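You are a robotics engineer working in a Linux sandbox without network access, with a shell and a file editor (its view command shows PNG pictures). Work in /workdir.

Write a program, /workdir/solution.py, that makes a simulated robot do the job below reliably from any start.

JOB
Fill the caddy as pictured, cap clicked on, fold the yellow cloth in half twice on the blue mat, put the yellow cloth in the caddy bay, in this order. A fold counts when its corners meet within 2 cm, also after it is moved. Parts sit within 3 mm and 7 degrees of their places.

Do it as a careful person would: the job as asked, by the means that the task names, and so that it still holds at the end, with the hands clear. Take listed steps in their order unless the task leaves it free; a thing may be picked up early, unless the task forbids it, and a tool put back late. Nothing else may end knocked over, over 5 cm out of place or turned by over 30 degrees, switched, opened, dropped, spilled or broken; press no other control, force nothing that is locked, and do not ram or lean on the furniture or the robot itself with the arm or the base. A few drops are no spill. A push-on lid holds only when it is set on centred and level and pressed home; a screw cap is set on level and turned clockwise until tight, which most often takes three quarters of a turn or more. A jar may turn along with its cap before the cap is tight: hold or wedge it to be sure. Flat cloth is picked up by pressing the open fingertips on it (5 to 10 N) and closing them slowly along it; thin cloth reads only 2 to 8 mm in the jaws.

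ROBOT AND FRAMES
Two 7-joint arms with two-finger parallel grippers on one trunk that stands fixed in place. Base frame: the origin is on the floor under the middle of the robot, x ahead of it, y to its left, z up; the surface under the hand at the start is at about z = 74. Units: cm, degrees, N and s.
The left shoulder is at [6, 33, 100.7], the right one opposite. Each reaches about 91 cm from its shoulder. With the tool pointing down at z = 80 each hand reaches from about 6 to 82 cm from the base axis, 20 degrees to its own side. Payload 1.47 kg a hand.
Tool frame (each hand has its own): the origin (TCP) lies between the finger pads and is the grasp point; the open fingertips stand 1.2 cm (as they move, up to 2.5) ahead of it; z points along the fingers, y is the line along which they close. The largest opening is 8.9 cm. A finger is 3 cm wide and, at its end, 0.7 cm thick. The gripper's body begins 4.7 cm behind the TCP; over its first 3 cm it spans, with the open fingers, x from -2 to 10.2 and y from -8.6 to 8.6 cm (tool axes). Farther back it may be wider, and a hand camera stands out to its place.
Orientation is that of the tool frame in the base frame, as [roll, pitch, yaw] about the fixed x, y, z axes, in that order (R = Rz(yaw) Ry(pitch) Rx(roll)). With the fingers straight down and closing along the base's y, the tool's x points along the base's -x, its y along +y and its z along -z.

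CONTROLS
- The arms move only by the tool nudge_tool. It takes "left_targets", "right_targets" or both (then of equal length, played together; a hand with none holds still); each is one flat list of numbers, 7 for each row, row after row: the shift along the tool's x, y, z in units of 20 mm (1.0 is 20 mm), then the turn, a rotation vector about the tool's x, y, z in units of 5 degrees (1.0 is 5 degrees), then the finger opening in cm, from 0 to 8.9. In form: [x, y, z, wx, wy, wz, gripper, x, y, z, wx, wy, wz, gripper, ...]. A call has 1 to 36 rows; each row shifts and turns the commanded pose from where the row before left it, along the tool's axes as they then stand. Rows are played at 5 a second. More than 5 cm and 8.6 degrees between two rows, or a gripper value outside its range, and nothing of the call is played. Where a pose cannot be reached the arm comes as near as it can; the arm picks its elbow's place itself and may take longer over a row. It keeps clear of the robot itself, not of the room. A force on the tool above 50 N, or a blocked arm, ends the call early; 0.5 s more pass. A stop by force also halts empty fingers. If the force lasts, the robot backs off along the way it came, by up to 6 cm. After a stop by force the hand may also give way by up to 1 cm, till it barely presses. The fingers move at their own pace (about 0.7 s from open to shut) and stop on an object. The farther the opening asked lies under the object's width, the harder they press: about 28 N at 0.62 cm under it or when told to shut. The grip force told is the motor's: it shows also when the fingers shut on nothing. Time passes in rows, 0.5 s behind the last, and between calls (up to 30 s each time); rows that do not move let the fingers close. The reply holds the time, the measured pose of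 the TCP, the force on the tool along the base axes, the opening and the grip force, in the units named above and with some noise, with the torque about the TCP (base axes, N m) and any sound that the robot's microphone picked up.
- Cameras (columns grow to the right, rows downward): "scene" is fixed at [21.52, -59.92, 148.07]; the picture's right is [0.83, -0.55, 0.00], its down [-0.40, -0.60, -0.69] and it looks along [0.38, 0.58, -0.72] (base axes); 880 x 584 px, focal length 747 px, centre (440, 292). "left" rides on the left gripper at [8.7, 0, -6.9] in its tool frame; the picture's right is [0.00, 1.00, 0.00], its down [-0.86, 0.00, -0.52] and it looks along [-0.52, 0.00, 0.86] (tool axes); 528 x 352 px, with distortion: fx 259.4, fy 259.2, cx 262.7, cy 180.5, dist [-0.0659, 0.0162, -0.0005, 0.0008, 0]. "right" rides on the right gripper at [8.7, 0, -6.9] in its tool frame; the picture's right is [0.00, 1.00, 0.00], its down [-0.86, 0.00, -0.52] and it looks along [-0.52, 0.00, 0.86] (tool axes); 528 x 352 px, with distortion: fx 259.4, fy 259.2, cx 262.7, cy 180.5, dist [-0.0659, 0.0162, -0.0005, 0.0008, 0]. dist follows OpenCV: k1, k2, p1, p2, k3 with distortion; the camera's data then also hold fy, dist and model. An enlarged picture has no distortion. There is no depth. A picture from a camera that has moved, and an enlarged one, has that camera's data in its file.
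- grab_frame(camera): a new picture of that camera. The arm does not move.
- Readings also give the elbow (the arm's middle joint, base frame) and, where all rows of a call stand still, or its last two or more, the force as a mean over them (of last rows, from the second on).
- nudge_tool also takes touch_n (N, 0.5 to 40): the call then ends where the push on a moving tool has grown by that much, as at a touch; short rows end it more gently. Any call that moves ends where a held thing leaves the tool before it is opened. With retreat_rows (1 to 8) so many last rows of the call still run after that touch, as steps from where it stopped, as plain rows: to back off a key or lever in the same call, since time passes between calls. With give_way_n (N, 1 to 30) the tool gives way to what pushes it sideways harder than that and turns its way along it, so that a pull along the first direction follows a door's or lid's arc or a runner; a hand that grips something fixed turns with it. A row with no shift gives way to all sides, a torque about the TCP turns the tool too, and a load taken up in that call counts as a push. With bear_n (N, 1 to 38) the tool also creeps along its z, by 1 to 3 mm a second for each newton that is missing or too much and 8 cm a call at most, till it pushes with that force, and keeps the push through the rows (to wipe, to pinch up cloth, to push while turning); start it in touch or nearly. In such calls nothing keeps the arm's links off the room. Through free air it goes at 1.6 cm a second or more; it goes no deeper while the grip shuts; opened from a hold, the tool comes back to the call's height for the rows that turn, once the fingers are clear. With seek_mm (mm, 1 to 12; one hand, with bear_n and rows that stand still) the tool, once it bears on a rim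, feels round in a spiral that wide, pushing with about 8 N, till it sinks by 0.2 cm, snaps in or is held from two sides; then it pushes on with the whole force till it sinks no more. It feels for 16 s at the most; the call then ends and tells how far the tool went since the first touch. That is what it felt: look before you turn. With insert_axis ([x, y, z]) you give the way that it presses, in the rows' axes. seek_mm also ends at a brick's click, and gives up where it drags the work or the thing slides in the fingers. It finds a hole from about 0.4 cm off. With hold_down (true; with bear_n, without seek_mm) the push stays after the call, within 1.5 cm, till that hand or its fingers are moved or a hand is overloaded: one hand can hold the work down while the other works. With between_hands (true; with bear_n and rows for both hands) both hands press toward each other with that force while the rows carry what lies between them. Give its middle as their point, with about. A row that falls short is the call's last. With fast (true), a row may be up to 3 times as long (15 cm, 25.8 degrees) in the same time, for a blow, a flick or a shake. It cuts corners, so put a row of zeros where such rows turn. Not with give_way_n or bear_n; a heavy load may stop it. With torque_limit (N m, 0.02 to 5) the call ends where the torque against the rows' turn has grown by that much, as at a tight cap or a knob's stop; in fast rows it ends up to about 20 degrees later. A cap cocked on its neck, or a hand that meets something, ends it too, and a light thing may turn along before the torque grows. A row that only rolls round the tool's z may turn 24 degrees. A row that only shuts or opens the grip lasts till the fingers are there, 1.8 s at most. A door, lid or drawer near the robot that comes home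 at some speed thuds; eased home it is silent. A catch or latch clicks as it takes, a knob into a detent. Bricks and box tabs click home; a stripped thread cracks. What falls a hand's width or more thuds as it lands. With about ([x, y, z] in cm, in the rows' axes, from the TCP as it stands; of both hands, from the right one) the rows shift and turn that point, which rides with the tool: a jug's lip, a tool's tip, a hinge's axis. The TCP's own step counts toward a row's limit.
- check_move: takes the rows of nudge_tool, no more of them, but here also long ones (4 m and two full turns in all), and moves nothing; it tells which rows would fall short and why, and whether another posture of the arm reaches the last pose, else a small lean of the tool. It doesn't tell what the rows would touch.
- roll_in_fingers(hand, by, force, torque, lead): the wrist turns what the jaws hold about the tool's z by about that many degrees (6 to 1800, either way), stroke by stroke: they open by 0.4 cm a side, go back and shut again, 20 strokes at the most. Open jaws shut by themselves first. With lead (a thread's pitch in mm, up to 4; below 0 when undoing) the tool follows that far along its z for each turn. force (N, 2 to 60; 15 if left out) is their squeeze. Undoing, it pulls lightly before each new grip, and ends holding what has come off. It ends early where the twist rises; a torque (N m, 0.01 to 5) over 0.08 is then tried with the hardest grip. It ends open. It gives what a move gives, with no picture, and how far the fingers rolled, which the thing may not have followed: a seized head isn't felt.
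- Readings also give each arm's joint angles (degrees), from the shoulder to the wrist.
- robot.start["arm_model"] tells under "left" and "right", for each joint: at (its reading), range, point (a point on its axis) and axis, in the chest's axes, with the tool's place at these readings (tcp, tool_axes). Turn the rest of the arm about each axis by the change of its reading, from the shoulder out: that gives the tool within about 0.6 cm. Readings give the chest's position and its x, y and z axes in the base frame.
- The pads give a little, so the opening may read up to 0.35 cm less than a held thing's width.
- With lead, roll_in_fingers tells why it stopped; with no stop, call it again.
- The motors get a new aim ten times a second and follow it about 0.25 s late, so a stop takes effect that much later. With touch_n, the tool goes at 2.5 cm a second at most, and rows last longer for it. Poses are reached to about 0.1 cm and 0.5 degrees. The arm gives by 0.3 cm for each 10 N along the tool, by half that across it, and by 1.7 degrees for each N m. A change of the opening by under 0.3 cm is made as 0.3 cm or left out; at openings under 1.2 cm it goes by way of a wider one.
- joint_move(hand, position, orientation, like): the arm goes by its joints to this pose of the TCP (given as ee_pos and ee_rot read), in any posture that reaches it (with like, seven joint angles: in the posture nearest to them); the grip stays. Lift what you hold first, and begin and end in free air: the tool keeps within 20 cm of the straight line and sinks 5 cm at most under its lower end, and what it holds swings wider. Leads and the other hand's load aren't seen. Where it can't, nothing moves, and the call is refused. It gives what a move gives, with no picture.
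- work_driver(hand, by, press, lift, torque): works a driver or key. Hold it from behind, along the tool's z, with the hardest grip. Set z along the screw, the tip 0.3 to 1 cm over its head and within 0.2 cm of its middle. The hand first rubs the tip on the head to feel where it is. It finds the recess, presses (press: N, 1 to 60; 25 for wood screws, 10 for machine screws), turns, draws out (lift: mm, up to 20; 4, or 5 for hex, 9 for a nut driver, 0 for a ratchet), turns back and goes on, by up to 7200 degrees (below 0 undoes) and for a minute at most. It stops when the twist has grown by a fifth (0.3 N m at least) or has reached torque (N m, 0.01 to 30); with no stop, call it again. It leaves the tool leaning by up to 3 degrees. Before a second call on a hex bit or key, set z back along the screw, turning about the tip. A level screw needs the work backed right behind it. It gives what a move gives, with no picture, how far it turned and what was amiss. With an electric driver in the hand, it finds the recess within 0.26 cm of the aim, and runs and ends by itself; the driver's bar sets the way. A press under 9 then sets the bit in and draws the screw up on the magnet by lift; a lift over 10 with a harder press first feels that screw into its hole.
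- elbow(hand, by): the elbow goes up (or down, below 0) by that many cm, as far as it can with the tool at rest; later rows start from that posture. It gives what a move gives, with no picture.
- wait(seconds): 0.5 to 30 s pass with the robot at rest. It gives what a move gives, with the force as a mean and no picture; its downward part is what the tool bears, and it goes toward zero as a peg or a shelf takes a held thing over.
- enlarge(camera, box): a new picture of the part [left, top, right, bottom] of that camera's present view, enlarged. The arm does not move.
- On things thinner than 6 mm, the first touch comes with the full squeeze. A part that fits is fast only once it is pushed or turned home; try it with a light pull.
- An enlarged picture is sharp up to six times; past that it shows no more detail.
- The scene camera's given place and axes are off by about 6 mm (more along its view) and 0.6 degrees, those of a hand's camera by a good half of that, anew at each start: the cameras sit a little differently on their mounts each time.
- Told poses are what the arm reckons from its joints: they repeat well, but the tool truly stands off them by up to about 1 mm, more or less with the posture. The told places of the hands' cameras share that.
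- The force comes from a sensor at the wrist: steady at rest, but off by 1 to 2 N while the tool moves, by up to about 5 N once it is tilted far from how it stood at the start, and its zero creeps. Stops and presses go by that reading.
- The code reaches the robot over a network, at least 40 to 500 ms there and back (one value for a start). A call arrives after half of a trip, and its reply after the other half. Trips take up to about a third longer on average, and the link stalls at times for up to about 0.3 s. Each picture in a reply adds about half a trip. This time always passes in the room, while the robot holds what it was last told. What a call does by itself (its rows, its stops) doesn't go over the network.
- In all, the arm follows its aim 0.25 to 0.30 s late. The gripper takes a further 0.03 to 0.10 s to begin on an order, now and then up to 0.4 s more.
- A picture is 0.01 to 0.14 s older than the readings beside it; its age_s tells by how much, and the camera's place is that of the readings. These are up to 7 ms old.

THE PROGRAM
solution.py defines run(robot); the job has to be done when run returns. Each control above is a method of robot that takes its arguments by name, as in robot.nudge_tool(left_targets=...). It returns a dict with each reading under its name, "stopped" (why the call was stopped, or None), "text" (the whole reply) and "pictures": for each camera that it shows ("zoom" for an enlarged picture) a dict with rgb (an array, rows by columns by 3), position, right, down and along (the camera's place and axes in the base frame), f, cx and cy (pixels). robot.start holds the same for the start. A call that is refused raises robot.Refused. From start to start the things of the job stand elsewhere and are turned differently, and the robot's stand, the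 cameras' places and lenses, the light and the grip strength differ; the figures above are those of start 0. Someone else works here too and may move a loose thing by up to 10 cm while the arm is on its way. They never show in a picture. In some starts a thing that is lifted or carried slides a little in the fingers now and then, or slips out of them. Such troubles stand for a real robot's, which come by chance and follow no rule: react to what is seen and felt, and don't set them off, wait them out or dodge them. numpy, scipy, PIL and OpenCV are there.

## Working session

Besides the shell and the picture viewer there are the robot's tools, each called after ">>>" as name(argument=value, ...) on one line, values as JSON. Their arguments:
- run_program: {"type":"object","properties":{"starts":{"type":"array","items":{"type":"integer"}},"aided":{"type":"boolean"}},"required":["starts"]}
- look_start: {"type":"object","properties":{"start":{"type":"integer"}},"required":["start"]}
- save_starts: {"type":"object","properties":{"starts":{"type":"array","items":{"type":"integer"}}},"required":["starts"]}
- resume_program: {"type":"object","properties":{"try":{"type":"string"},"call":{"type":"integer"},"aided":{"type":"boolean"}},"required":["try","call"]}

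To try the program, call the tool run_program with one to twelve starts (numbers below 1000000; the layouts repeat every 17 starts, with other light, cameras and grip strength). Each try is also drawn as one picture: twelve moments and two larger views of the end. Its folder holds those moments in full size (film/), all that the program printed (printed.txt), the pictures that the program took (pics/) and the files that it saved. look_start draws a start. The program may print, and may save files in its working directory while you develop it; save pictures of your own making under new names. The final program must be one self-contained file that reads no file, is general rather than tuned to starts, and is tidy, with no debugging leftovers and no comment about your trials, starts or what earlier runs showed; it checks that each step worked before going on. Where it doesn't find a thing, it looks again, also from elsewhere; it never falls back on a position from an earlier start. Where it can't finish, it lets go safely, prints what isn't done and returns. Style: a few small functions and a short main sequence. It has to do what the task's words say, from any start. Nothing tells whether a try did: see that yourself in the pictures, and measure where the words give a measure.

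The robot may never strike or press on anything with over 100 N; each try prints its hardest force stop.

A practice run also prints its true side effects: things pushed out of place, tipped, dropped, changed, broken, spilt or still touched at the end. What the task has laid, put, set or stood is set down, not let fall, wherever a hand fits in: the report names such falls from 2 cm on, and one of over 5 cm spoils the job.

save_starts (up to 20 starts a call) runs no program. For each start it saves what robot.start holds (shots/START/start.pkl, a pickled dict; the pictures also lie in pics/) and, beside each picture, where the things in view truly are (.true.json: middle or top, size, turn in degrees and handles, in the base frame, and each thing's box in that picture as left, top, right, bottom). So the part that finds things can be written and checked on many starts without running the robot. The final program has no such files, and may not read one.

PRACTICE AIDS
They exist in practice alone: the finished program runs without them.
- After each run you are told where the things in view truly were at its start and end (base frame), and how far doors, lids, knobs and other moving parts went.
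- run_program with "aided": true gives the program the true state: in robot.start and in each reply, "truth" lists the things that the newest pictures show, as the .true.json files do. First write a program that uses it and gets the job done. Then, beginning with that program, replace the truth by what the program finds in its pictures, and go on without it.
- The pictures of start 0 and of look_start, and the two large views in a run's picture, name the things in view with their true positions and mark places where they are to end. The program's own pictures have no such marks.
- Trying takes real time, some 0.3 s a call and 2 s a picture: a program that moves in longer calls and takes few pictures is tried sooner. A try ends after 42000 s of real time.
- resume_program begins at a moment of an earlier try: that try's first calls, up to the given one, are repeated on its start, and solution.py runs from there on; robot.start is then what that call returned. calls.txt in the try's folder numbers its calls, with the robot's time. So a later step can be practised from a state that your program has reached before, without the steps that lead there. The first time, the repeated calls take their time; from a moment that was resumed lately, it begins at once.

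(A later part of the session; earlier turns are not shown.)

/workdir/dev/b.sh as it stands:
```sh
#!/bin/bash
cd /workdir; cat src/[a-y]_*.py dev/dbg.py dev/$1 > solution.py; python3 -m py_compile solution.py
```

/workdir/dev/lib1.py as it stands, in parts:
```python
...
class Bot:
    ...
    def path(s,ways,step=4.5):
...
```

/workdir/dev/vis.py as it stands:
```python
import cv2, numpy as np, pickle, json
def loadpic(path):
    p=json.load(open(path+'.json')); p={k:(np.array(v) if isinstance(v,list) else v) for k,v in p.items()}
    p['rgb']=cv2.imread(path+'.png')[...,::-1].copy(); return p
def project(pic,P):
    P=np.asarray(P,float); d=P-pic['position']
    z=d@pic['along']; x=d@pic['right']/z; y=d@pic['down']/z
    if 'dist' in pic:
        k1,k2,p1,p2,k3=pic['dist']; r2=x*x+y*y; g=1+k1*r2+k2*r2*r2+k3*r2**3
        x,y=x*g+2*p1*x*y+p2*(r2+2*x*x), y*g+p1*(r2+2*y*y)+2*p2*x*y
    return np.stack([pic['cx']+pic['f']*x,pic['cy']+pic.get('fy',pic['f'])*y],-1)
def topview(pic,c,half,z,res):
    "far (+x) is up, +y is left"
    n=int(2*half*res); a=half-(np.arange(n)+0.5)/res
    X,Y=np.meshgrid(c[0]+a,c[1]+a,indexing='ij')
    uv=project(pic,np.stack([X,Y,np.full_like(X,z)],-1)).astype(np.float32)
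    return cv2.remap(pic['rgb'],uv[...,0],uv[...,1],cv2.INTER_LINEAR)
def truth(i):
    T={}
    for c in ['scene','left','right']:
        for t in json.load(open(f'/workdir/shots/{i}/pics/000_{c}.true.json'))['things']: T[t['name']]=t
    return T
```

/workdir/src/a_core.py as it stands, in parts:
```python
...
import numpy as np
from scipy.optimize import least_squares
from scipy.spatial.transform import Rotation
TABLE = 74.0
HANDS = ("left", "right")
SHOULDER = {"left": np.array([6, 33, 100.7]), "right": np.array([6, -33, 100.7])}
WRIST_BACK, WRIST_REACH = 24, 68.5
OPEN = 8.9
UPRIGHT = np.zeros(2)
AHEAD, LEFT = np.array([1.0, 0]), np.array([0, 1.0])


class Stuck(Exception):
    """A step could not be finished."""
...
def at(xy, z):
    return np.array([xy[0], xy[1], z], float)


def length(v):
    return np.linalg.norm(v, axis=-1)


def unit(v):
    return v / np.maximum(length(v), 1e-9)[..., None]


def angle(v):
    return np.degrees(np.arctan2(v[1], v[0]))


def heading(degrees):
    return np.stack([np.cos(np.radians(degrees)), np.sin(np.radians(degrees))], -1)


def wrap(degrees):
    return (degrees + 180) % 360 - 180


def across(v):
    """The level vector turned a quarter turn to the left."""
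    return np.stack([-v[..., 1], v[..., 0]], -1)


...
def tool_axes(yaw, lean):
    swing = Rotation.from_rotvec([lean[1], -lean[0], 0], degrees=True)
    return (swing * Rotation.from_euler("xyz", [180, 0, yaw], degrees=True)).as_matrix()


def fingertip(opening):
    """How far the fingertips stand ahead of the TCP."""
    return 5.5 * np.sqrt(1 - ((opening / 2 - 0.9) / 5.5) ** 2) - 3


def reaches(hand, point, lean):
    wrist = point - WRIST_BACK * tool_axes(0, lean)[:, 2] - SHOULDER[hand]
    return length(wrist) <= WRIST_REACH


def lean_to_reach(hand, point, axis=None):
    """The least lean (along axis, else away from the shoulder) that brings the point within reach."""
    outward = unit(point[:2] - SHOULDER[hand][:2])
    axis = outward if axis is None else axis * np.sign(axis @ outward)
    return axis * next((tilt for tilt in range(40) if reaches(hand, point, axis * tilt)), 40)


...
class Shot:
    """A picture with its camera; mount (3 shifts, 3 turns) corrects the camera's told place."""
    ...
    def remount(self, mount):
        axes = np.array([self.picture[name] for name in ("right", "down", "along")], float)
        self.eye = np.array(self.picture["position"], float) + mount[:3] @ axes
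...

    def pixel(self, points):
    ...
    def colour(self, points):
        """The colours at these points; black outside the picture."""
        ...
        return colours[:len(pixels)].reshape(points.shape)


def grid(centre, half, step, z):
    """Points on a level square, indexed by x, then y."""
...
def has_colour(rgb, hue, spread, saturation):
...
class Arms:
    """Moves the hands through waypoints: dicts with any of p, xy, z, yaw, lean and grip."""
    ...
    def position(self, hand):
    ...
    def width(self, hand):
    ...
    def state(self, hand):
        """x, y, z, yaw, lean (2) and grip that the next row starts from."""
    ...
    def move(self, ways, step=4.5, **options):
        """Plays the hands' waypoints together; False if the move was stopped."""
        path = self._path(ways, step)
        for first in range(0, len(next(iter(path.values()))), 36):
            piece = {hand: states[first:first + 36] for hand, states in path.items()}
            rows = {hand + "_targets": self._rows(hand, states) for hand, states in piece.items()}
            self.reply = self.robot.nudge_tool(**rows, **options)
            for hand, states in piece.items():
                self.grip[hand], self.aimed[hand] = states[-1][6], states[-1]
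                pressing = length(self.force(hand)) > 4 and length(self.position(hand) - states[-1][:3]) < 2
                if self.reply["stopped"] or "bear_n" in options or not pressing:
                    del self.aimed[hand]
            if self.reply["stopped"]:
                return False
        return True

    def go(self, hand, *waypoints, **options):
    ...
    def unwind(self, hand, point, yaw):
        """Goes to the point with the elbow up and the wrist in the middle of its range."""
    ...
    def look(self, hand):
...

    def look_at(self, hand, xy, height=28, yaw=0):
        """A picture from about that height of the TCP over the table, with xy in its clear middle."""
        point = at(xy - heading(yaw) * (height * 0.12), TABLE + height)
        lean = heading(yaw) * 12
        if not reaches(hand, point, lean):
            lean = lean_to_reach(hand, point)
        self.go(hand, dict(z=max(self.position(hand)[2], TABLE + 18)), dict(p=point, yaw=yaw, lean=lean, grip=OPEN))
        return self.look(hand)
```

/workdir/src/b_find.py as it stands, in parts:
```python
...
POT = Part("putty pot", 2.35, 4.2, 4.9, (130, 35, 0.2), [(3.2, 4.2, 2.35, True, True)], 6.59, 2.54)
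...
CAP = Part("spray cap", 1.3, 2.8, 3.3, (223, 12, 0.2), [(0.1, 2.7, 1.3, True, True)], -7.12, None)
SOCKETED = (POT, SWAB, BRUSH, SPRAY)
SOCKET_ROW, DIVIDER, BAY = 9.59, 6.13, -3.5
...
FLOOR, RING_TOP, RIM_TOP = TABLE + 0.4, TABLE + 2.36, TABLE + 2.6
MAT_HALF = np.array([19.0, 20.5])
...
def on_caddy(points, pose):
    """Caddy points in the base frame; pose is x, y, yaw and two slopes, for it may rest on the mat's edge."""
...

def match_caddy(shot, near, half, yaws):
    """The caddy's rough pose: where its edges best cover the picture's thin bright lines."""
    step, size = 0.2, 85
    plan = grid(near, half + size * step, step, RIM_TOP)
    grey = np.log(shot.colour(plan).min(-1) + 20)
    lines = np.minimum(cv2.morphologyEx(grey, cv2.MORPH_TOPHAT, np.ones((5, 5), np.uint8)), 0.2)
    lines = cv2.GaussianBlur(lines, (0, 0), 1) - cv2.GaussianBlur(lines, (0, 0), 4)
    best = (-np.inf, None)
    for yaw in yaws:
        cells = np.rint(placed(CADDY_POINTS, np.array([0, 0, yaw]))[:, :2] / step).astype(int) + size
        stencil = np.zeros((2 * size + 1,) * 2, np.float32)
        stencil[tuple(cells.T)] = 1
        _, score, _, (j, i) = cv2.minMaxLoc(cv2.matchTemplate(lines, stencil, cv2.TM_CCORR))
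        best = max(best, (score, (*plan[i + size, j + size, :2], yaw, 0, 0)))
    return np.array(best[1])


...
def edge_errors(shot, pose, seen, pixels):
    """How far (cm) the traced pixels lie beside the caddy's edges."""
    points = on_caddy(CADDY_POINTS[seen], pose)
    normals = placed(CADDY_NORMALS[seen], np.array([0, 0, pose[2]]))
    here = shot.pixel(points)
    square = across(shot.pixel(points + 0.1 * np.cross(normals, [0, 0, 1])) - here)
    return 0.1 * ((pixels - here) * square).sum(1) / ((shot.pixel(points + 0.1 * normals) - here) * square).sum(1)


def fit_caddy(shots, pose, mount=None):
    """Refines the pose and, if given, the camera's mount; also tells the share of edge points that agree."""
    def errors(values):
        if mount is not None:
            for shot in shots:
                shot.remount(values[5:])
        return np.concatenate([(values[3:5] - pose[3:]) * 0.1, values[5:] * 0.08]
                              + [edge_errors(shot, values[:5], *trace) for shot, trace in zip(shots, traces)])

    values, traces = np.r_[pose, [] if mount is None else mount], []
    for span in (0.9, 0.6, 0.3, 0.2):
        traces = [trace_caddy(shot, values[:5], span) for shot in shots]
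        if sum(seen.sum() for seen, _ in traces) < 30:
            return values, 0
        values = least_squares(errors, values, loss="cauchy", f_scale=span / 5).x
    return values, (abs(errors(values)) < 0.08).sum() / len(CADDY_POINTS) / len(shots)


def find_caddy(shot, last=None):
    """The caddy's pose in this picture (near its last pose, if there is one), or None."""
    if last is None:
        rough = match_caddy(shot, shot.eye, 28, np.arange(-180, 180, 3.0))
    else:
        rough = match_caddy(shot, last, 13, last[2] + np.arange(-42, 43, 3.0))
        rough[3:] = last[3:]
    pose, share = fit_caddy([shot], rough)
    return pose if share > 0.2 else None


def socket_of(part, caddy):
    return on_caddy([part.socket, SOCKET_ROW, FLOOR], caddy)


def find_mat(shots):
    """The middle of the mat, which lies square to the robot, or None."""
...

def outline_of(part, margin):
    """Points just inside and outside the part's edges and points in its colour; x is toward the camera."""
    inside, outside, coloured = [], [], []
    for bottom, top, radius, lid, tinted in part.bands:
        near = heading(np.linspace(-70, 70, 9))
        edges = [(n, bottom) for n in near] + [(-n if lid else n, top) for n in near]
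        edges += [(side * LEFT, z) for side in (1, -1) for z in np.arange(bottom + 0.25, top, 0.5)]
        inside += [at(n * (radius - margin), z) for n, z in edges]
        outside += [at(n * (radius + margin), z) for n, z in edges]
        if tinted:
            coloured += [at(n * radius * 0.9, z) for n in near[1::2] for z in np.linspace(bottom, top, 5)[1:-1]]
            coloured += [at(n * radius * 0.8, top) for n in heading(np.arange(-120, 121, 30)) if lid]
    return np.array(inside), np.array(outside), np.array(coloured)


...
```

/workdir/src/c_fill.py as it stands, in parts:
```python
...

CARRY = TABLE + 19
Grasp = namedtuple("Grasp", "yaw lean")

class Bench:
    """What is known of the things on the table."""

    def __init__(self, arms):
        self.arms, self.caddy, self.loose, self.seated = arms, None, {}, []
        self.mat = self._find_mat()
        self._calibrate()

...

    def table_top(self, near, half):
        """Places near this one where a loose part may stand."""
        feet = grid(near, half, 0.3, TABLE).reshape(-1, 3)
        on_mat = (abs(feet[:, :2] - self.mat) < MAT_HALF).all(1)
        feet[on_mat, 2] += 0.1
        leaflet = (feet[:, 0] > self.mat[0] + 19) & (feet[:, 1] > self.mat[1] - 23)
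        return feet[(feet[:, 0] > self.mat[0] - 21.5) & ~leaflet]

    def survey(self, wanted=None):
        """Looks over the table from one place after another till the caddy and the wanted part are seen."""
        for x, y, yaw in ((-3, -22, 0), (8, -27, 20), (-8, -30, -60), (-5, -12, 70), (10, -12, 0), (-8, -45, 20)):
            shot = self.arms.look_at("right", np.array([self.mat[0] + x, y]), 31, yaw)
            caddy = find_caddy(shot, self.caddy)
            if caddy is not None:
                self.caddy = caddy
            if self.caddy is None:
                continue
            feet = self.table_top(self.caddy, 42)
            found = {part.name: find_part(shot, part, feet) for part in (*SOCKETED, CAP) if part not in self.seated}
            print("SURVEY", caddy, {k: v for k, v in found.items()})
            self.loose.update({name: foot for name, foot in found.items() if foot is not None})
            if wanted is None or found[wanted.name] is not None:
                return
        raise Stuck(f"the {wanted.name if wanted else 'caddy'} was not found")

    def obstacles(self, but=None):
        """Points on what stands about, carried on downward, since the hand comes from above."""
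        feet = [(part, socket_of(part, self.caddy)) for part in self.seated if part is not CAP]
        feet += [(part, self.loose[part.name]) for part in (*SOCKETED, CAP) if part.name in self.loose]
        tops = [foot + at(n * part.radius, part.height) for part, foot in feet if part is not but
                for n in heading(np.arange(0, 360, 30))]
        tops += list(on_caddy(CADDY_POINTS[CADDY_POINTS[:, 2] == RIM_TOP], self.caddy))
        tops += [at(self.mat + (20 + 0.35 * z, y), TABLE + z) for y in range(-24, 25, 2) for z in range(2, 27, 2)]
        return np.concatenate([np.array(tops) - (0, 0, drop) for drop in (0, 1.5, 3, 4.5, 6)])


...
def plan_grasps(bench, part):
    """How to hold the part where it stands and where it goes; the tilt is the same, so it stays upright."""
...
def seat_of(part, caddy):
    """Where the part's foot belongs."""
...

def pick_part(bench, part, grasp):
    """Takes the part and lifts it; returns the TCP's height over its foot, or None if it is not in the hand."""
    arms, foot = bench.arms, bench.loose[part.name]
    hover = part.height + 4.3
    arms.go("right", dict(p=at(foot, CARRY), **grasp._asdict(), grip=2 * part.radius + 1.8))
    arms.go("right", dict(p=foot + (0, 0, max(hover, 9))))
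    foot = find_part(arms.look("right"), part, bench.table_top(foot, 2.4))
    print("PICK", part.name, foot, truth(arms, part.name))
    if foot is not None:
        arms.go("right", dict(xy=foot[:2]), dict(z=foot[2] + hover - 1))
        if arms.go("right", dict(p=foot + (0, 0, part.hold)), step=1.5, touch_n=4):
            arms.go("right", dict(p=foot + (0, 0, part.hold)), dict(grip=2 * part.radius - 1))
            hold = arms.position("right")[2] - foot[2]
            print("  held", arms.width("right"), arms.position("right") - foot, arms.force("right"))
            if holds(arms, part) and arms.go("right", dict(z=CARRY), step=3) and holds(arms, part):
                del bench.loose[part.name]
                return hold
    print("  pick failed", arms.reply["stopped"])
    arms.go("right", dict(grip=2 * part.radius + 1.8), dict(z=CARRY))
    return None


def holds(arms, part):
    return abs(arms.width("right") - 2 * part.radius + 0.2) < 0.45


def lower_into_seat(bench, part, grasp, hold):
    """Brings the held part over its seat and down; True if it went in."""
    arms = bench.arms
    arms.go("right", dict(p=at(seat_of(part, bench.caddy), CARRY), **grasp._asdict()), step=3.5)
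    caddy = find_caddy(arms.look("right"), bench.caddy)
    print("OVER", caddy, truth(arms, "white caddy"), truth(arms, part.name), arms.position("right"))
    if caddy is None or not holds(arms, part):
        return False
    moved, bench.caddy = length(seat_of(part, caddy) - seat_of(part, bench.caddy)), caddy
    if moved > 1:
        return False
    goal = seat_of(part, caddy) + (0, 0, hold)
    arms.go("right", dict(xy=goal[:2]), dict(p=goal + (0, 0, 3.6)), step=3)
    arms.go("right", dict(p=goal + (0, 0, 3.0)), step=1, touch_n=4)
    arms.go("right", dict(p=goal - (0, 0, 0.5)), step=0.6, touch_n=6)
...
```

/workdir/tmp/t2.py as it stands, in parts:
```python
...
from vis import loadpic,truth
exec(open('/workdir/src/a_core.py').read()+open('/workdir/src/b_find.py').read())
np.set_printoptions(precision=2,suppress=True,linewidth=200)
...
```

```bash
cd /workdir; python3 - <<'E'
import re
a=open('src/a_core.py').read()
i=a.index('    def look_at(')
a=a[:i]+'''    def look_at(self, hand, xy, distance=44, yaw=0):
        """A picture from that far off, with xy in the middle of what the fingers leave free."""
        for tilt in range(45):
            lean = heading(yaw) * 15 + unit(xy - SHOULDER[hand][:2]) * tilt
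            point = at(xy, TABLE) - tool_axes(yaw, lean) @ (CAMERA + distance * CLEAR_SIGHT)
            if reaches(hand, point, lean):
                break
        self.rise(hand)
        self.go(hand, dict(p=point, yaw=yaw, lean=lean, grip=OPEN))
        return self.look(hand)

    def rise(self, hand):
        if self.position(hand)[2] < CARRY - 1:
            self.go(hand, dict(z=CARRY))

    def park(self, hand):
        self.rise(hand)
        if length(self.position(hand) - PARK[hand]) > 1:
            self.go(hand, dict(p=PARK[hand], yaw=0, lean=UPRIGHT, grip=OPEN))
'''
a=a.replace('''OPEN = 8.9
''','''OPEN = 8.9
CARRY = TABLE + 19
PARK = {"left": np.array([35, 46, 104.0]), "right": np.array([42, -24, 104.0])}
CAMERA, CLEAR_SIGHT = np.array([8.7, 0, -6.9]), np.array([-0.33, 0, 0.944])
''')
a=a.replace('length(self.position(hand) - states[-1][:3]) < 2','length(self.position(hand) - states[-1][:3]) < 3')
open('src/a_core.py','w').write(a)

b=open('src/b_find.py').read()
b=b.replace('''def match_caddy(shot, near, half, yaws):
    """The caddy's rough pose: where its edges best cover the picture's thin bright lines."""
    step, size = 0.2, 85
    plan = grid(near, half + size * step, step, RIM_TOP)
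    grey = np.log(shot.colour(plan).min(-1) + 20)
    lines = np.minimum(cv2.morphologyEx(grey, cv2.MORPH_TOPHAT, np.ones((5, 5), np.uint8)), 0.2)
''','''def match_caddy(shots, near, half, yaws):
    """The caddy's rough pose: where its edges best cover the pictures' thin bright lines."""
    step, size = 0.2, 85
    plan = grid(near, half + size * step, step, RIM_TOP)
    greys = [np.log(shot.colour(plan).min(-1) + 20) for shot in shots]
    lines = sum(np.minimum(cv2.morphologyEx(grey, cv2.MORPH_TOPHAT, np.ones((5, 5), np.uint8)), 0.2) for grey in greys)
''')
b=b.replace('''    return 0.1 * ((pixels - here) * square).sum(1) / ((shot.pixel(points + 0.1 * normals) - here) * square).sum(1)
''','''    scale = ((shot.pixel(points + 0.1 * normals) - here) * square).sum(1)
    return 0.1 * ((pixels - here) * square).sum(1) / np.where(scale == 0, 1, scale)
''')
b=b.replace('(values[3:5] - pose[3:]) * 0.1, values[5:] * 0.08]','(values[3:5] - pose[3:]) * stiffness, values[5:] * 0.08]')
b=b.replace('''    values, traces = np.r_[pose, [] if mount is None else mount], []
''','''    stiffness = 1 if mount is None else 0.1
    values, traces = np.r_[pose, [] if mount is None else mount], []
''')
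b=b.replace('''    """Refines the pose and, if given, the camera's mount; also tells the share of edge points that agree."""''','''    """Refines the pose and, if given, the camera's mount; also tells the share of edge points that agree."""''')
i=b.index('def find_caddy'); j=b.index('def socket_of')
b=b[:i]+'''def follow_caddy(shot, last):
    """The caddy's pose in this picture, given where it stood last, or None."""
    rough = match_caddy([shot], last, 13, last[2] + np.arange(-42, 43, 3.0))
    pose, share = fit_caddy([shot], np.r_[rough[:3], last[3:]])
    return pose if share > 0.25 else None


'''+b[j:]
i=b.index('def outline_of')
b=b[:i]+'''def outline_of(part, margin, hidden):
    """Points just inside and outside the part's edges and points in its colour; x is toward the camera."""
    inside, outside, coloured = [], [], []
    for bottom, top, radius, lid, tinted in part.bands:
        bottom = max(bottom, hidden)
        near = heading(np.linspace(-70, 70, 9))
        edges = [(n, bottom) for n in near] + [(-n if lid else n, top) for n in near]
        edges += [(side * LEFT, z) for side in (1, -1) for z in np.arange(bottom + 0.25, top, 0.5)]
        inside += [at(n * (radius - margin), z) for n, z in edges]
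        outside += [at(n * (radius + margin), z) for n, z in edges]
        if tinted:
            coloured += [at(n * radius * 0.9, z) for n in near[1::2] for z in np.linspace(bottom, top, 5)[1:-1]]
            coloured += [at(n * radius * 0.8, top) for n in heading(np.arange(-120, 121, 30)) if lid]
    return np.array(inside), np.array(outside), np.array(coloured)


def facing(shot, feet, points):
    """The model points for a part at each of these feet, turned toward the camera."""
    toward = unit(shot.eye[:2] - feet[:, :2])[:, None]
    level = points[:, :1] * toward + points[:, 1:2] * across(toward)
    return feet[:, None] + np.concatenate([level, np.broadcast_to(points[:, 2:], (*level.shape[:2], 1))], -1)


def find_part(shot, part, feet, hidden=0):
    """At which of these places the part most likely stands upright, its lowest cm hidden."""
    def edge_steps(feet, margin):
        inside, outside, _ = (shot.colour(facing(shot, feet, points)) for points in outline_of(part, margin, hidden))
        return length(np.log(inside + 20) - np.log(outside + 20))

    feet = feet.reshape(-1, 3)
    share = has_colour(shot.colour(facing(shot, feet, outline_of(part, 0, hidden)[2])), *part.colour).mean(1)
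    feet, share = feet[share > 0.4], share[share > 0.4]
    if not len(feet):
        return Sighting(0, None)
    score = np.minimum(edge_steps(feet, 0.25) / 0.4, 1).mean(1) + 0.3 * share
    foot = feet[score.argmax()]
    for half, step, margin in ((0.4, 0.08, 0.12), (0.12, 0.02, 0.06)):
        feet = grid(foot, half, step, foot[2]).reshape(-1, 3)
        foot = feet[np.sqrt(edge_steps(feet, margin)).mean(1).argmax()]
    return Sighting(score.max(), foot)


# ---------------------------------------------------------------- finding the cloth

class Cloth:
    """The cloth's outline, anticlockwise seen from above, as a picture shows it at height z."""

    STEP = 0.1

    def __init__(self, shot, near, z):
        plan = grid(near, 36, self.STEP, z)
        red, green, blue = np.moveaxis(shot.colour(plan), -1, 0)
        yellow = ((np.minimum(red, green) - blue) / (red + 15) > 0.4).astype(np.uint8)
        rings, _ = cv2.findContours(yellow, cv2.RETR_EXTERNAL, cv2.CHAIN_APPROX_NONE)
        ring = max(rings, key=cv2.contourArea, default=np.zeros((1, 1, 2), np.int32))
        self.area = cv2.contourArea(ring) * self.STEP ** 2
        ring = gaussian_filter1d(plan[ring[:, 0, 1], ring[:, 0, 0], :2], 1.5, axis=0, mode="wrap")
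        way = np.cumsum(length(ring - np.roll(ring, 1, 0))) + 1e-6
        even = np.arange(0, way[-1], self.STEP)
        self.ring = np.stack([np.interp(even, way, values, period=way[-1]) for values in ring.T], -1)
        self.middle, sides, turn = cv2.minAreaRect(self.ring.astype(np.float32))
        self.middle = np.array(self.middle)
        self.ahead = heading((turn + 45) % 90 - 45)
        self.depth, self.width = np.ptp(self.ring @ self.ahead), np.ptp(self.ring @ across(self.ahead))
        self.fullness = self.area / max(np.prod(sides), 1)

    def walk(self, index, distance):
        """The point that far along the outline."""
        return self.ring[(index + round(distance / self.STEP)) % len(self.ring)]

    def corner(self, degrees):
        """The index of the sharp corner that lies farthest in this direction."""
        index = np.arange(len(self.ring))
        bluntness = angle((self.walk(index, -2.5) - self.ring).T) - angle((self.walk(index, 2.5) - self.ring).T)
        bluntness %= 360
        sharp = (bluntness == minimum_filter1d(bluntness, 25, mode="wrap")) & (bluntness < 128)
        return (self.ring @ heading(degrees) + 100 * sharp).argmax()

    def grip_at(self, index, way):
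        """Where to pinch the edge that leaves this corner (way 1: anticlockwise), and the edge's direction."""
        tip = self.ring[index]
        along, side = (unit(self.walk(index, sign * 3.5) - self.walk(index, sign * 0.4)) for sign in (way, -way))
        inward = way * across(along)
        skew = np.clip(side @ along / max(side @ inward, 0.1), -0.2, 0.5)
        return tip + inward * 2.35 + along * (1.7 + 2.35 * skew), along

    def edge_at(self, outward, setback):
        """The outline's point in this direction that lies so far in front of the far edge."""
        forward = self.ring @ self.ahead
        band = self.ring[(abs(forward.max() - setback - forward) < 1.5) & ((self.ring - self.middle) @ outward > 0)]
        return band.mean(0)

    def is_rectangle(self, width, depth, fullness):
        """Whether width and depth lie in these ranges and the outline fills so much of its box."""
        return width[0] < self.width < width[1] and depth[0] < self.depth < depth[1] and self.fullness > fullness
'''
b=b.replace('SOCKETED = (POT','Sighting = namedtuple("Sighting", "score foot")\nSURE, LIKELY = 1.08, 0.92\nSOCKETED = (POT')
open('src/b_find.py','w').write(b)
a=open('src/a_core.py').read()
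a=a.replace('from scipy.optimize','from scipy.ndimage import gaussian_filter1d, minimum_filter1d\nfrom scipy.optimize')
open('src/a_core.py','w').write(a)

c=open('src/c_fill.py').read()
c=c.replace('CARRY = TABLE + 19\n','')
i=c.index('    def __init__'); j=c.index('    def table_top')
c=c[:i]+'''    VIEWS = ((-3, -24, 0), (6, -30, 25), (-7, -28, -50), (-5, -12, 60), (8, -12, 0), (-6, -42, 20))

    def __init__(self, arms):
        self.arms, self.loose, self.seated = arms, {}, []
        shots = [Shot(arms.robot.start["pictures"][hand], np.zeros(6)) for hand in HANDS]
        for hand in HANDS:
            arms.unwind(hand, PARK[hand], 0)
        self.mat = self._find_mat(shots)
        self.caddy = self._find_caddy()

    def _find_mat(self, shots):
        for xy in ((58, 15), (45, 15), (68, 10)):
            if find_mat(shots) is None:
                shots.append(self.arms.look_at("left", np.array(xy)))
        self.arms.park("left")
        if find_mat(shots) is None:
            raise Stuck("the mat was not found")
        return find_mat(shots)

    def _view(self, x, y, yaw):
        return self.arms.look_at("right", np.array([self.mat[0] + x, y]), yaw=yaw)

    def _find_caddy(self):
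        """Finds the caddy, the parts around it and, from three sides of it, how the right camera truly sits."""
        for views in (self.VIEWS[:3], self.VIEWS[3:], self.VIEWS):
            wide = [self._view(*view) for view in views]
            rough = match_caddy(wide, (self.mat[0], -20), 28, np.arange(-180, 180, 3.0))
            middle = on_caddy([0, 4, RIM_TOP], rough)[:2]
            near = [self.arms.look_at("right", middle, 32, yaw) for yaw in (-70, 15, 100)]
            values, share = fit_caddy(near, match_caddy(near, rough, 12, rough[2] + np.arange(-30, 31, 2.0)), np.zeros(6))
            print("CAL", values, share)
            if share > 0.55:
                self.arms.mount["right"] = values[5:]
                for shot in wide:
                    shot.remount(values[5:])
                feet = self.table_top(rough, 42)
                for part in (*SOCKETED, CAP):
                    self.note(part, [find_part(shot, part, feet) for shot in wide + near])
                return values[:5]
        raise Stuck("the caddy was not found")

    def note(self, part, sightings):
        """Keeps the best of these sightings as the part's place; False if none is good enough."""
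        score, foot = max(sightings, key=lambda sighting: sighting.score)
        print("  note", part.name, np.array([s.score for s in sightings]), foot, truth(self.arms, part.name))
        if score > LIKELY:
            self.loose[part.name] = foot
        return score > LIKELY

    def follow(self, shot):
        """Keeps up with the caddy, which someone may have moved; False if the picture doesn't show it."""
        caddy = follow_caddy(shot, self.caddy)
        self.caddy = self.caddy if caddy is None else caddy
        return caddy is not None

'''+c[j:]
i=c.index('    def survey'); j=c.index('    def obstacles')
c=c[:i]+'''    def survey(self, wanted):
        """Looks over the table from one place after another till the wanted part is surely seen."""
        sightings = []
        for view in self.VIEWS:
            shot = self._view(*view)
            self.follow(shot)
            feet = self.table_top(self.caddy, 42)
            found = {part.name: find_part(shot, part, feet) for part in (*SOCKETED, CAP) if part not in self.seated}
            self.loose.update({name: foot for name, (score, foot) in found.items() if score > SURE})
            sightings.append(found[wanted.name])
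            if sightings[-1].score > SURE:
                break
        if not self.note(wanted, sightings):
            raise Stuck(f"the {wanted.name} was not found")

'''+c[j:]
i=c.index('def pick_part')
c=c[:i]+'''def pick_part(bench, part, grasp):
    """Takes the part and lifts it; returns the TCP's height over its foot, or None if it is not in the hand."""
    arms, foot = bench.arms, bench.loose[part.name]
    hover = part.height + 4.3
    arms.go("right", dict(p=at(foot, CARRY), **grasp._asdict(), grip=2 * part.radius + 1.8))
    arms.go("right", dict(p=foot + (0, 0, max(hover, 9))))
    score, foot = find_part(arms.look("right"), part, bench.table_top(foot, 2.4))
    print("PICK", part.name, round(score, 2), foot, truth(arms, part.name))
    if score > LIKELY - 0.1:
        arms.go("right", dict(xy=foot[:2]), dict(z=foot[2] + hover - 1))
        if arms.go("right", dict(p=foot + (0, 0, part.hold)), step=1.5, touch_n=4):
            arms.go("right", dict(p=foot + (0, 0, part.hold)), dict(grip=2 * part.radius - 1))
            hold = arms.position("right")[2] - foot[2]
            print("  held", arms.width("right"), arms.position("right") - foot, arms.force("right"))
            if holds(arms, part) and arms.go("right", dict(z=CARRY), step=3) and holds(arms, part):
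                bench.loose[part.name] = foot
                return hold
    print("  pick failed", arms.reply["stopped"])
    let_go(arms, part, 1.8)
    return None


def holds(arms, part):
    return abs(arms.width("right") - 2 * part.radius + 0.2) < 0.45


def let_go(arms, part, room):
    arms.go("right", dict(z=arms.position("right")[2] + 0.05), dict(grip=2 * part.radius + room), {}, dict(z=CARRY), step=3)


def lower_into_seat(bench, part, grasp, hold):
    """Brings the held part over its seat and down; True if it went in."""
    arms = bench.arms
    for _ in range(3):
        seat = seat_of(part, bench.caddy)
        arms.rise("right")
        arms.go("right", dict(p=at(seat, CARRY), **grasp._asdict()), step=3.5)
        seen = bench.follow(arms.look("right"))
        print("OVER", seen, bench.caddy, truth(arms, "white caddy"), truth(arms, part.name), arms.position("right"))
        if not holds(arms, part):
            return False
        if not seen or length(seat_of(part, bench.caddy) - seat) > 1:
            continue
        goal = seat_of(part, bench.caddy) + (0, 0, hold)
        arms.go("right", dict(xy=goal[:2]), dict(p=goal + (0, 0, 3.6)), step=3)
        arms.go("right", dict(p=goal - (0, 0, 0.6)), step=0.6, touch_n=6)
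        print("  down", arms.position("right") - goal, arms.force("right"), arms.reply["stopped"] is not None)
        if arms.position("right")[2] > goal[2] + 1.2 and holds(arms, part):
            down = [float(v) for v in -tool_axes(*grasp)[2]]
            arms.go("right", {}, {}, bear_n=8, seek_mm=5, insert_axis=down)
            print("  seek", arms.position("right") - goal, arms.reply["text"][-300:])
        if arms.position("right")[2] < goal[2] + 1.2 and holds(arms, part):
            return True
    return False


def put_back(bench, part, grasp, hold):
    arms, foot = bench.arms, bench.loose[part.name]
    arms.rise("right")
    arms.go("right", dict(p=at(foot, CARRY), **grasp._asdict()), dict(z=foot[2] + hold + 3), step=3)
    arms.go("right", dict(z=foot[2] + hold - 0.5), step=0.6, touch_n=3)
    let_go(arms, part, 1.8)


def push_till_click(arms, force):
    for _ in range(2):
        arms.go("right", dict(z=arms.position("right")[2] - 0.4 - 0.03 * force), step=0.25, touch_n=force)
        print("  press", arms.position("right"), arms.force("right"), "snap" in arms.reply["text"])
        if "snap" in arms.reply["text"] or "click" in arms.reply["text"]:
            return True
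        if arms.force("right")[2] > 0.8 * force:
            break
    return False


def click_cap(bench, grasp):
    """Pushes the cap home, in the grip or else with the shut fingertips on its top; True if it clicked."""
    arms = bench.arms
    clicked = "snap" in arms.reply["text"] or push_till_click(arms, 14)
    let_go(arms, CAP, 0.7)
    if not clicked:
        axes = tool_axes(*grasp)
        lowest = axes[:, 2] * fingertip(0) - axes[:, 0] * 1.3 * (length(grasp.lean) > 0)
        top = seat_of(CAP, bench.caddy) + (0, 0, CAP.height) - lowest
        arms.go("right", dict(xy=top[:2], grip=0.6), dict(z=top[2] + 2))
        arms.go("right", dict(z=top[2] - 0.5), step=0.6, touch_n=4)
        clicked = "snap" in arms.reply["text"] or push_till_click(arms, 40)
        arms.rise("right")
    return clicked


def is_seated(bench, part):
    """Whether a slanting look from one side or another shows the part upright in its seat."""
    outward = angle(seat_of(part, bench.caddy) - SHOULDER["right"])
    for turn in (20, -40, 80):
        beside = seat_of(part, bench.caddy)[:2] + heading(outward + turn - 90) * 9 - heading(outward + turn) * 2
        shot = bench.arms.look_at("right", beside, 36, outward + turn)
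        bench.follow(shot)
        seat = seat_of(part, bench.caddy)
        score, foot = find_part(shot, part, grid(seat, 0.9, 0.3, seat[2]), hidden=0 if part is CAP else 2.2)
        print("SEATED", part.name, round(score, 2), None if foot is None else foot - seat, seat, truth(bench.arms, part.name), bench.arms.reply["time"])
        if score > LIKELY - 0.1 and length(foot - seat) < 0.6:
            return True
    return False


def put_in_caddy(bench, part):
    arms = bench.arms
    for _ in range(5):
        bench.survey(part)
        pick, place = plan_grasps(bench, part)
        hold = pick_part(bench, part, pick)
        if hold is None:
            continue
        if not lower_into_seat(bench, part, place, hold) and holds(arms, part):
            put_back(bench, part, pick, hold)
            continue
        if part is CAP and holds(arms, part) and not click_cap(bench, place):
            raise Stuck("the cap did not click on")
        let_go(arms, part, 0.7)
        if is_seated(bench, part):
            del bench.loose[part.name]
            bench.seated.append(part)
            return
    raise Stuck(f"the {part.name} is not in its place")
'''
open('src/c_fill.py','w').write(c)
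E
cat > src/d_cloth.py <<'E'


# ---------------------------------------------------------------- spreading and folding the cloth

SIDE, LAYER, MAT_TOP = 29.5, 0.13, TABLE + 0.1
SCOOP_DEPTH, SCOOP_SETBACK = 4.8, 5.3
Pinch = namedtuple("Pinch", "spot along")


def see_cloth(bench, near, hand="right", z=MAT_TOP + 0.1, distance=46):
    """The cloth's outline, from a picture that has it in the middle; looks elsewhere if it isn't near."""
    arms = bench.arms
    arms.park("left" if hand == "right" else "right")
    for elsewhere in ((0, 18), (0, -8), (-5, -25), (5, 25)):
        shot = arms.look_at(hand, near, distance)
        cloth = Cloth(shot, near, z)
        print("  SEE", cloth.middle, "area %.0f w %.2f d %.2f full %.3f turn %.1f" % (cloth.area, cloth.width, cloth.depth, cloth.fullness, angle(cloth.ahead)), own(arms), arms.reply["time"])
        if cloth.area > 80 and length(cloth.middle - near) < 7:
            return cloth
        near = cloth.middle if cloth.area > 20 else bench.mat + elsewhere
    raise Stuck("the cloth was not found")


def work_place(bench):
    """The near right corner of the square in which the cloth is spread.

    It leaves the hands room beside the caddy.  A fingertip can't slide up the mat's edge, so the cloth's
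    left edge lies either well inside the mat or a grip's depth beyond it.
    """
    near = max(bench.mat[0] - 18.5, 32)
    x, y, z = bench.obstacles().T
    beside = (x < near + 30) & (z > TABLE + 1) & (y < bench.mat[1]) & (x < bench.mat[0] + 18)
    room = np.where(x > near + 21, 2, np.where(z > TABLE + 5, 6.5, 2.5))
    right = max(bench.mat[1] - 17.5, np.max(y + room, where=beside, initial=-99))
    overhang = right + SIDE - bench.mat[1] - MAT_HALF[1]
    return np.array([near, right + (SCOOP_DEPTH + 0.9 - overhang if -2.1 < overhang < SCOOP_DEPTH + 0.9 else 0)])


def press_on_cloth(arms, pinches, force):
    """Sets the open fingertips of each hand on the cloth, side by side with its edge, and presses."""
    ways = {}
    for hand, (spot, along) in pinches.items():
        lean = lean_to_reach(hand, at(spot, MAT_TOP + 8), along)
        axes = tool_axes(angle(along), lean)
        point = at(spot, MAT_TOP + 0.25 + 1.5 * abs(axes[2, 0])) - axes[:, 2] * fingertip(3)
        ways[hand] = [dict(p=point + (0, 0, 10), yaw=angle(along), lean=lean, grip=4), dict(p=point + (0, 0, 0.9)), dict(p=point)]
    arms.move(ways)
    arms.move({hand: [{}] * 4 for hand in pinches}, bear_n=force)


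def pinch_up(arms, pinches):
    """Pinches a ridge of cloth with each hand; False (and hands open) if one of them is empty."""
    press_on_cloth(arms, pinches, 7)
    arms.move({hand: [dict(grip=0)] for hand in pinches})
    print("  pinched", [arms.width(hand) for hand in pinches], [arms.state(hand)[3:6] for hand in pinches])
    if holds_cloth(arms):
        return True
    release(arms, np.zeros(2))
    return False


def holds_cloth(arms):
    return all(arms.width(hand) > LAYER for hand in HANDS)


def release(arms, shift):
    arms.move({hand: [dict(grip=2), dict(p=arms.position(hand) + at(shift, 1), grip=4), dict(z=max(arms.position(hand)[2], TABLE + 10))]
               for hand in HANDS}, step=3)


def carry_between(arms, middle, span, stops, **options):
    """Takes both hands, span apart in y, through stops (x from the middle, height); False if the cloth slipped."""
    ways = {}
    for hand, side in zip(HANDS, (0.5, -0.5)):
        points = [at(middle + (x, side * span), TABLE + z) for x, z in stops]
        ways[hand] = [dict(p=point, yaw=90, lean=lean_to_reach(hand, point, AHEAD)) for point in points]
    arms.move(ways, **options)
    return holds_cloth(arms)


def lift_both(arms, height):
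    points = {hand: arms.position(hand) + (0, 0, height) for hand in HANDS}
    arms.move({hand: [dict(p=point, lean=lean_to_reach(hand, point))] for hand, point in points.items()}, step=2.5)
    return holds_cloth(arms)


def drag_corner(bench, cloth):
    """Slides the heap's nearest free corner over the mat, which draws an edge out of the heap."""
    spot, along = cloth.grip_at(cloth.corner(-120), 1)
    print("DRAG", spot, angle(along), work_place(bench))
    press_on_cloth(bench.arms, {"left": Pinch(spot, along)}, 6)
    bench.arms.go("left", dict(xy=work_place(bench) + (4, 3.5), yaw=25, lean=UPRIGHT), step=2.5, bear_n=6)
    bench.arms.rise("left")


def spread(bench, cloth, facing_degrees):
    """Lifts the cloth by the edge that faces this way, pulls that taut and lays it out away from the robot."""
    arms, middle = bench.arms, work_place(bench) + (0, SIDE / 2)
    ends = [cloth.grip_at(cloth.corner(facing_degrees - way * 45), way) for way in (1, -1)]
    (right, right_along), (left, left_along) = sorted(ends, key=lambda end: end[0][1])
    span = length(left - right)
    print("SPREAD", left, angle(-left_along), right, angle(right_along), span)
    if not pinch_up(arms, {"left": Pinch(left, -left_along), "right": Pinch(right, right_along)}):
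        return False
    held = lift_both(arms, 7) and carry_between(arms, middle, min(span, 24), [(3, 31)], step=3.5)
    if held:
        carry_between(arms, middle, SIDE - 1, [(3, 31)], step=0.4, touch_n=1.5)
        span = arms.position("left")[1] - arms.position("right")[1] - 0.8
        print("  taut", span, own(arms))
    held = carry_between(arms, middle, min(span, SIDE - 3), [(-3, 28.5), (20, 13), (24.5, 3.8)] if held else [(15, 4)], step=2.5)
    release(arms, AHEAD)
    return held


def fold_between_hands(bench, cloth):
    """Pinches up the middles of both side edges, so that the halves hang together, and lays them down."""
    arms, pinches = bench.arms, {}
    for hand, way in zip(HANDS, (-1, 1)):
        corner = cloth.corner(angle(cloth.ahead) - way * 135)
        forward = unit(cloth.walk(corner, way * SIDE / 2) - cloth.walk(corner, way * 1))
        spot = cloth.ring[corner] + forward * (SIDE / 2 - 0.15) + way * across(forward) * 1.55
        pinches[hand] = Pinch(spot, across(forward))
    print("FOLD1", pinches)
    if pinch_up(arms, pinches):
        middle, span = work_place(bench) + (3, SIDE / 2), length(pinches["left"].spot - pinches["right"].spot) + 0.6
        lift_both(arms, 14)
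        carry_between(arms, middle, span, [(19.5, 17)], step=2.5)
        carry_between(arms, middle, span, [(18.5, 15.7), (6, 8.5), (0.5, 3.4)], step=2)
        release(arms, -0.8 * AHEAD)


def scoop(arms, hand, edge, inward, yaw, layers):
    """Takes all layers by their edge: one fingertip pins them, the other slides along the mat and buckles them up."""
    thickness, force = layers * LAYER, 22

    def waypoint(opening, z):
        gap = max(opening, 0.8)
        lean = inward * (np.degrees(np.arctan(thickness / (max(opening, 1.4) + 0.7))) + 0.3)
        axes = tool_axes(angle(inward), lean)
        point = at(edge + inward * SCOOP_DEPTH, MAT_TOP + thickness + z) - axes @ (gap / 2, 0, fingertip(gap))
        return dict(p=point, yaw=yaw, lean=lean, grip=opening)

    wide = SCOOP_DEPTH + 1
    arms.go(hand, waypoint(wide, 12), waypoint(wide, 1), waypoint(wide, -0.1))
    arms.go(hand, {}, {}, {}, {}, bear_n=force)
    z = arms.position(hand)[2] - waypoint(wide, 0)["p"][2] - 0.03 * force
    arms.go(hand, *[waypoint(opening, z) for opening in (*np.arange(wide - 0.5, 1.2, -0.5), 0)], {}, {})
    print("  scooped", arms.width(hand), z, arms.force(hand), own(arms))
    arms.go(hand, dict(z=MAT_TOP + 3.6), step=1)
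    print("  raised", arms.width(hand), arms.position(hand), own(arms))
    return arms.width(hand) > 1.4 * thickness


def fold_over(bench, cloth):
    """Takes the once folded cloth by its left end and lays that on its right end."""
    arms, left = bench.arms, across(cloth.ahead)
    start, end = cloth.edge_at(left, SCOOP_SETBACK), cloth.edge_at(-left, SCOOP_SETBACK)
    print("FOLD2", start, end)
    arms.park("right")
    if scoop(arms, "left", start, -left, angle(cloth.ahead), 2):
        start, end = start - left * SCOOP_DEPTH, end + left * PARAM.get("back", 6.0)
        arc = [(start - left * 3, 6.8), ((start + end) / 2 + left * 2, 9.3), ((start + end) / 2 - left * 2, 9.3), (end + left * 3, 6.3), (end, 3.4)]
        arms.go("left", *[dict(p=at(xy, TABLE + z), lean=UPRIGHT) for xy, z in arc], step=2)
        print("  laid", arms.position("left"), arms.width("left"), own(arms))
        arms.go("left", dict(grip=2), dict(grip=2.6), {}, {})
        print("  opened", own(arms))
        arms.go("left", dict(xy=end - left * 7.5), step=1.2)
        print("  combed", own(arms))
    arms.go("left", dict(grip=3), dict(z=CARRY))


def lay_in_bay(bench, cloth):
    """Takes the twice folded cloth by its open right edge and draws it down into the bay."""
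    arms, left = bench.arms, across(cloth.ahead)
    edge = cloth.edge_at(-left, SCOOP_SETBACK)
    print("BAY", edge)
    if not scoop(arms, "right", edge, left, angle(cloth.ahead), 4):
        arms.go("right", dict(grip=5), dict(z=CARRY))
        return
    held = arms.position("right")
    arms.go("right", *[dict(p=point, lean=lean_to_reach("right", point))
                       for point in (held + at(left * 3, 6), held + at(left * 8, 13), held + at(left * 4, 22))], step=2.5)
    bay = on_caddy([0, BAY, FLOOR], bench.caddy)
    outward = angle(bay - SHOULDER["right"])
    yaw = min((wrap(bench.caddy[2] + turn) for turn in (270, 0)), key=lambda yaw: abs(wrap(yaw - outward)))
    yaw = outward + wrap(yaw - outward)
    forward = heading(yaw - 90)

    def waypoint(along, z):
        point = bay + at(forward * along + heading(yaw) * (SIDE / 4 - SCOOP_SETBACK), z)
        return dict(p=point, yaw=yaw, lean=lean_to_reach("right", point))

    arms.go("right", waypoint(-7.5, 25), waypoint(-7.5, 15.6), step=3)
    print("  over", arms.position("right"), own(arms))
    arms.go("right", waypoint(-6, 12.6), waypoint(-1, 8.1), waypoint(2.3, 5.1), waypoint(3.8, 3.6), step=2)
    print("  laid", arms.position("right"), arms.state("right")[3:6], own(arms))
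    arms.go("right", dict(grip=2), dict(grip=3.5), {}, dict(z=CARRY), step=2.5)
E
cat > dev/dbg.py <<'E'

import builtins, time
np.set_printoptions(precision=2, suppress=True, linewidth=250, legacy='1.25')
def print(*a,**k):
    with open('log.txt','a') as f: builtins.print(*a,file=f,**k)
_TRUTH={}
def _spy(robot):
    class R:
        start=robot.start; Refused=robot.Refused
        def __getattr__(s,n):
            def f(**k):
                r=getattr(robot,n)(**k)
                for t in r.get('truth') or []: _TRUTH[t['name']]=t
                if r.get('stopped') and 'as much as was asked' not in r['stopped']: print('   !!',r['time'],r['stopped'][:110])
                for l in r.get('text','').split('\n'):
                    if l.startswith('heard') or 'out of reach' in l or 'short' in l: print('   !!',r.get('time'),l[:150])
                return r
            return f
    for t in robot.start.get('truth') or []: _TRUTH[t['name']]=t
    return R()
def truth(arms,name):
    for n,t in _TRUTH.items():
        if name in n: return [t.get('centre') or t.get('top'),t.get('yaw'),t.get('tilt')]
def own(arms):
    t=_TRUTH.get('yellow cloth')
    if not t: return ''
    c=np.array(t['own_corners']); d=c[:,None]-c
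    return '|'+' '.join('%.1f,%.1f,%.1f'%(p[0],p[1],p[2]-74) for p in c)+'| gap %.1f/%.1f'%(length(d[...,:2]).max(),length(d).max())
PARAM={}
E
cat > dev/m2.py <<'E'
def flat(c): return c.is_rectangle((28.6,30.6),(25.5,30.6),0.95)
def run(robot):
    arms=Arms(_spy(robot)); bench=Bench(arms); print('MAT',bench.mat,truth(arms,'blue mat'),truth(arms,'white caddy'))
    if PARAM.get('fill'):
        for part in (*SOCKETED,CAP): put_in_caddy(bench,part)
    else: bench.loose={}
    c=see_cloth(bench,bench.mat+(0,25),'left'); drag_corner(bench,c)
    w=work_place(bench); mid=w+(13,SIDE/2)
    c=see_cloth(bench,mid)
    for i in range(2):
        ok=spread(bench,c,-60); c=see_cloth(bench,mid)
        if ok: break
    for i in range(3):
        spread(bench,c,180); c=see_cloth(bench,mid)
        if flat(c): break
    else: return
    fold_between_hands(bench,c); c=see_cloth(bench,w+(9,SIDE/2))
    if not c.is_rectangle((28.5,31.5),(14,16.5),0.9): return
    fold_over(bench,c); c=see_cloth(bench,w+(9,SIDE/4),distance=34,z=MAT_TOP+0.3)
    if not c.is_rectangle((13,18),(14,17.5),0.8): return
    lay_in_bay(bench,c); see_cloth(bench,on_caddy([0,BAY,FLOOR],bench.caddy)[:2],distance=34,z=FLOOR+0.4)
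E
dev/b.sh m2.py
cat > tmp/t4.py <<'E'
import sys,time,re,glob; sys.path.insert(0,'/workdir/dev'); sys.path.insert(0,'/workdir')
from vis import loadpic,truth
exec(open('/workdir/src/a_core.py').read()+open('/workdir/src/b_find.py').read())
np.set_printoptions(precision=2,suppress=True,linewidth=200)
for s in range(17):
    T=truth(s+17); t=T['yellow cloth']; c=Cloth(Shot(loadpic(f'/workdir/shots/{s+17}/pics/000_left'),np.zeros(6)),t['centre'],74.2)
    i=c.corner(-120); sp,al=c.grip_at(i,1); print(s,round(c.area),c.ring[i]-t['own_corners'][2][:2],sp-c.ring[i],round(angle(al)),cv2.contourArea(c.ring.astype(np.float32),True)>0)
for f in sorted(glob.glob('/workdir/runs/014_start16/pics/*left.png'))[1:]:
    t0=time.time(); c=Cloth(Shot(loadpic(f[:-4]),np.zeros(6)),(55,20),74.2); print(round(c.area),c.width,c.depth,c.fullness,[c.ring[c.corner(a)] for a in(135,-135,-45,45)],time.time()-t0)
E
python3 tmp/t4.py; grep -E "^(flat|FOLD1|dragged)" runs/014_start16/log.txt | cut -c1-130
```

```text
0 225 [0.59 0.44] [3.35 0.36] -38 True
1 197 [0.48 0.1 ] [2.91 1.63] -15 True
2 170 [0.22 0.54] [1.99 2.43] 2 True
3 222 [ 0.44 -0.3 ] [2.97 0.94] -31 True
4 209 [0.8  0.64] [1.92 2.35] 0 True
5 230 [ 4.3  -2.74] [-1.66  2.91] 75 True
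6 168 [1.32 0.66] [0.83 2.85] 21 True
7 187 [-0.09  0.06] [1.56 2.7 ] 11 True
8 264 [ 0.96 -0.2 ] [2.75 1.39] -23 True
9 195 [ 3.58 -2.28] [-0.18  2.65] 31 True
10 238 [0.43 0.83] [2.9  0.74] -38 True
11 161 [0.5  0.06] [2.07 2.19] -5 True
12 175 [0.28 0.1 ] [2.2  2.27] -2 True
13 190 [ 5.2  -2.63] [-1.12  2.48] 55 True
14 192 [2.05 0.73] [2.23 1.46] -28 True
15 178 [-0.3   0.03] [2.12 2.16] -5 True
16 221 [0.9  0.27] [2.2  2.21] -4 True
343 34.73678348058534 18.2267877874607 0.5411996362376239 [array([51.8 , 45.97]), array([45.13, 11.75]), array([45.13, 11.75]), array([51.8 , 45.97])] 0.10742926597595215
759 29.548959212672727 28.372930788443398 0.9055505436525482 [array([41.11, 41.14]), array([43.39, 12.66]), array([67.47, 12.05]), array([69.17, 40.45])] 0.08841347694396973
794 30.45395215594597 26.956527476982565 0.9672778747989842 [array([41.76, 39.38]), array([43. ,  9.8]), array([69.2 , 10.95]), array([68.3, 40.7])] 0.08582758903503418
467 31.040506853004405 15.781579556607745 0.9537975336456352 [array([39.62, 38.94]), array([41.38,  8.2 ]), array([56.11,  9.25]), array([54.93, 39.3 ])] 0.08927464485168457
261 17.320840530906956 17.25265508100486 0.8740573910893996 [array([38.59, 28.72]), array([40.28, 13.  ]), array([55.99, 13.17]), array([55.64, 28.15])] 0.1711587905883789
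dragged cloth [[52.6, 44.9, 75.1], [52.5, 38.6, 74.2], [44.7, 11.4, 74.2], [64.5, 31.0, 74.3]] open 0.41 top 77.8 sides [ 6.4 28.3
flat cloth [[41.2, 40.9, 74.1], [43.4, 12.2, 74.4], [65.7, 11.7, 74.3], [69.4, 39.2, 75.6]] open 0.87 top 76.4 sides [28.8 22.3 27
flat2 cloth [[65.5, 40.0, 74.5], [66.3, 10.9, 74.8], [42.8, 9.3, 74.2], [42.0, 38.8, 74.6]] open 0.9 top 75.0 sides [29.1 23.6 29.
FOLD1 cloth [[55.4, 38.5, 74.8], [56.5, 9.3, 74.3], [56.1, 8.8, 74.2], [55.1, 38.0, 74.2]] open 0.52 top 75.3 sides [29.2  0.6 29.
```

```bash
cd /workdir; cat > tmp/t4.py <<'E'
import sys,time,re,glob; sys.path.insert(0,'/workdir/dev'); sys.path.insert(0,'/workdir')
from vis import loadpic,truth
exec(open('/workdir/src/a_core.py').read()+open('/workdir/src/b_find.py').read())
for s in range(17,34):
    T=truth(s); t=T['yellow cloth']; c=Cloth(Shot(loadpic(f'/workdir/shots/{s}/pics/000_left'),np.zeros(6)),t['centre'],74.2)
    ok=[a for a in range(-180,-80,3) if length(c.ring[c.corner(a)]-t['own_corners'][2][:2])<2.3]; print(s%17,ok[0],ok[-1],end=' | ')
E
python3 tmp/t4.py
```

```text
0 -180 -114 | 1 -180 -96 | 2 -174 -90 | 3 -180 -90 | 4 -180 -81 | 5 -180 -126 | 6 -144 -81 | 7 -162 -81 | 8 -180 -81 | 9 -180 -123 | 10 -180 -105 | 11 -171 -93 | 12 -180 -93 | 13 -180 -123 | 14 -177 -96 | 15 -180 -99 | 16 -180 -90 | 
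```

```bash
cd /workdir; sed -i 's/cloth.corner(-120)/cloth.corner(-135)/' src/d_cloth.py; dev/b.sh m2.py
```

```text
(no output)
```

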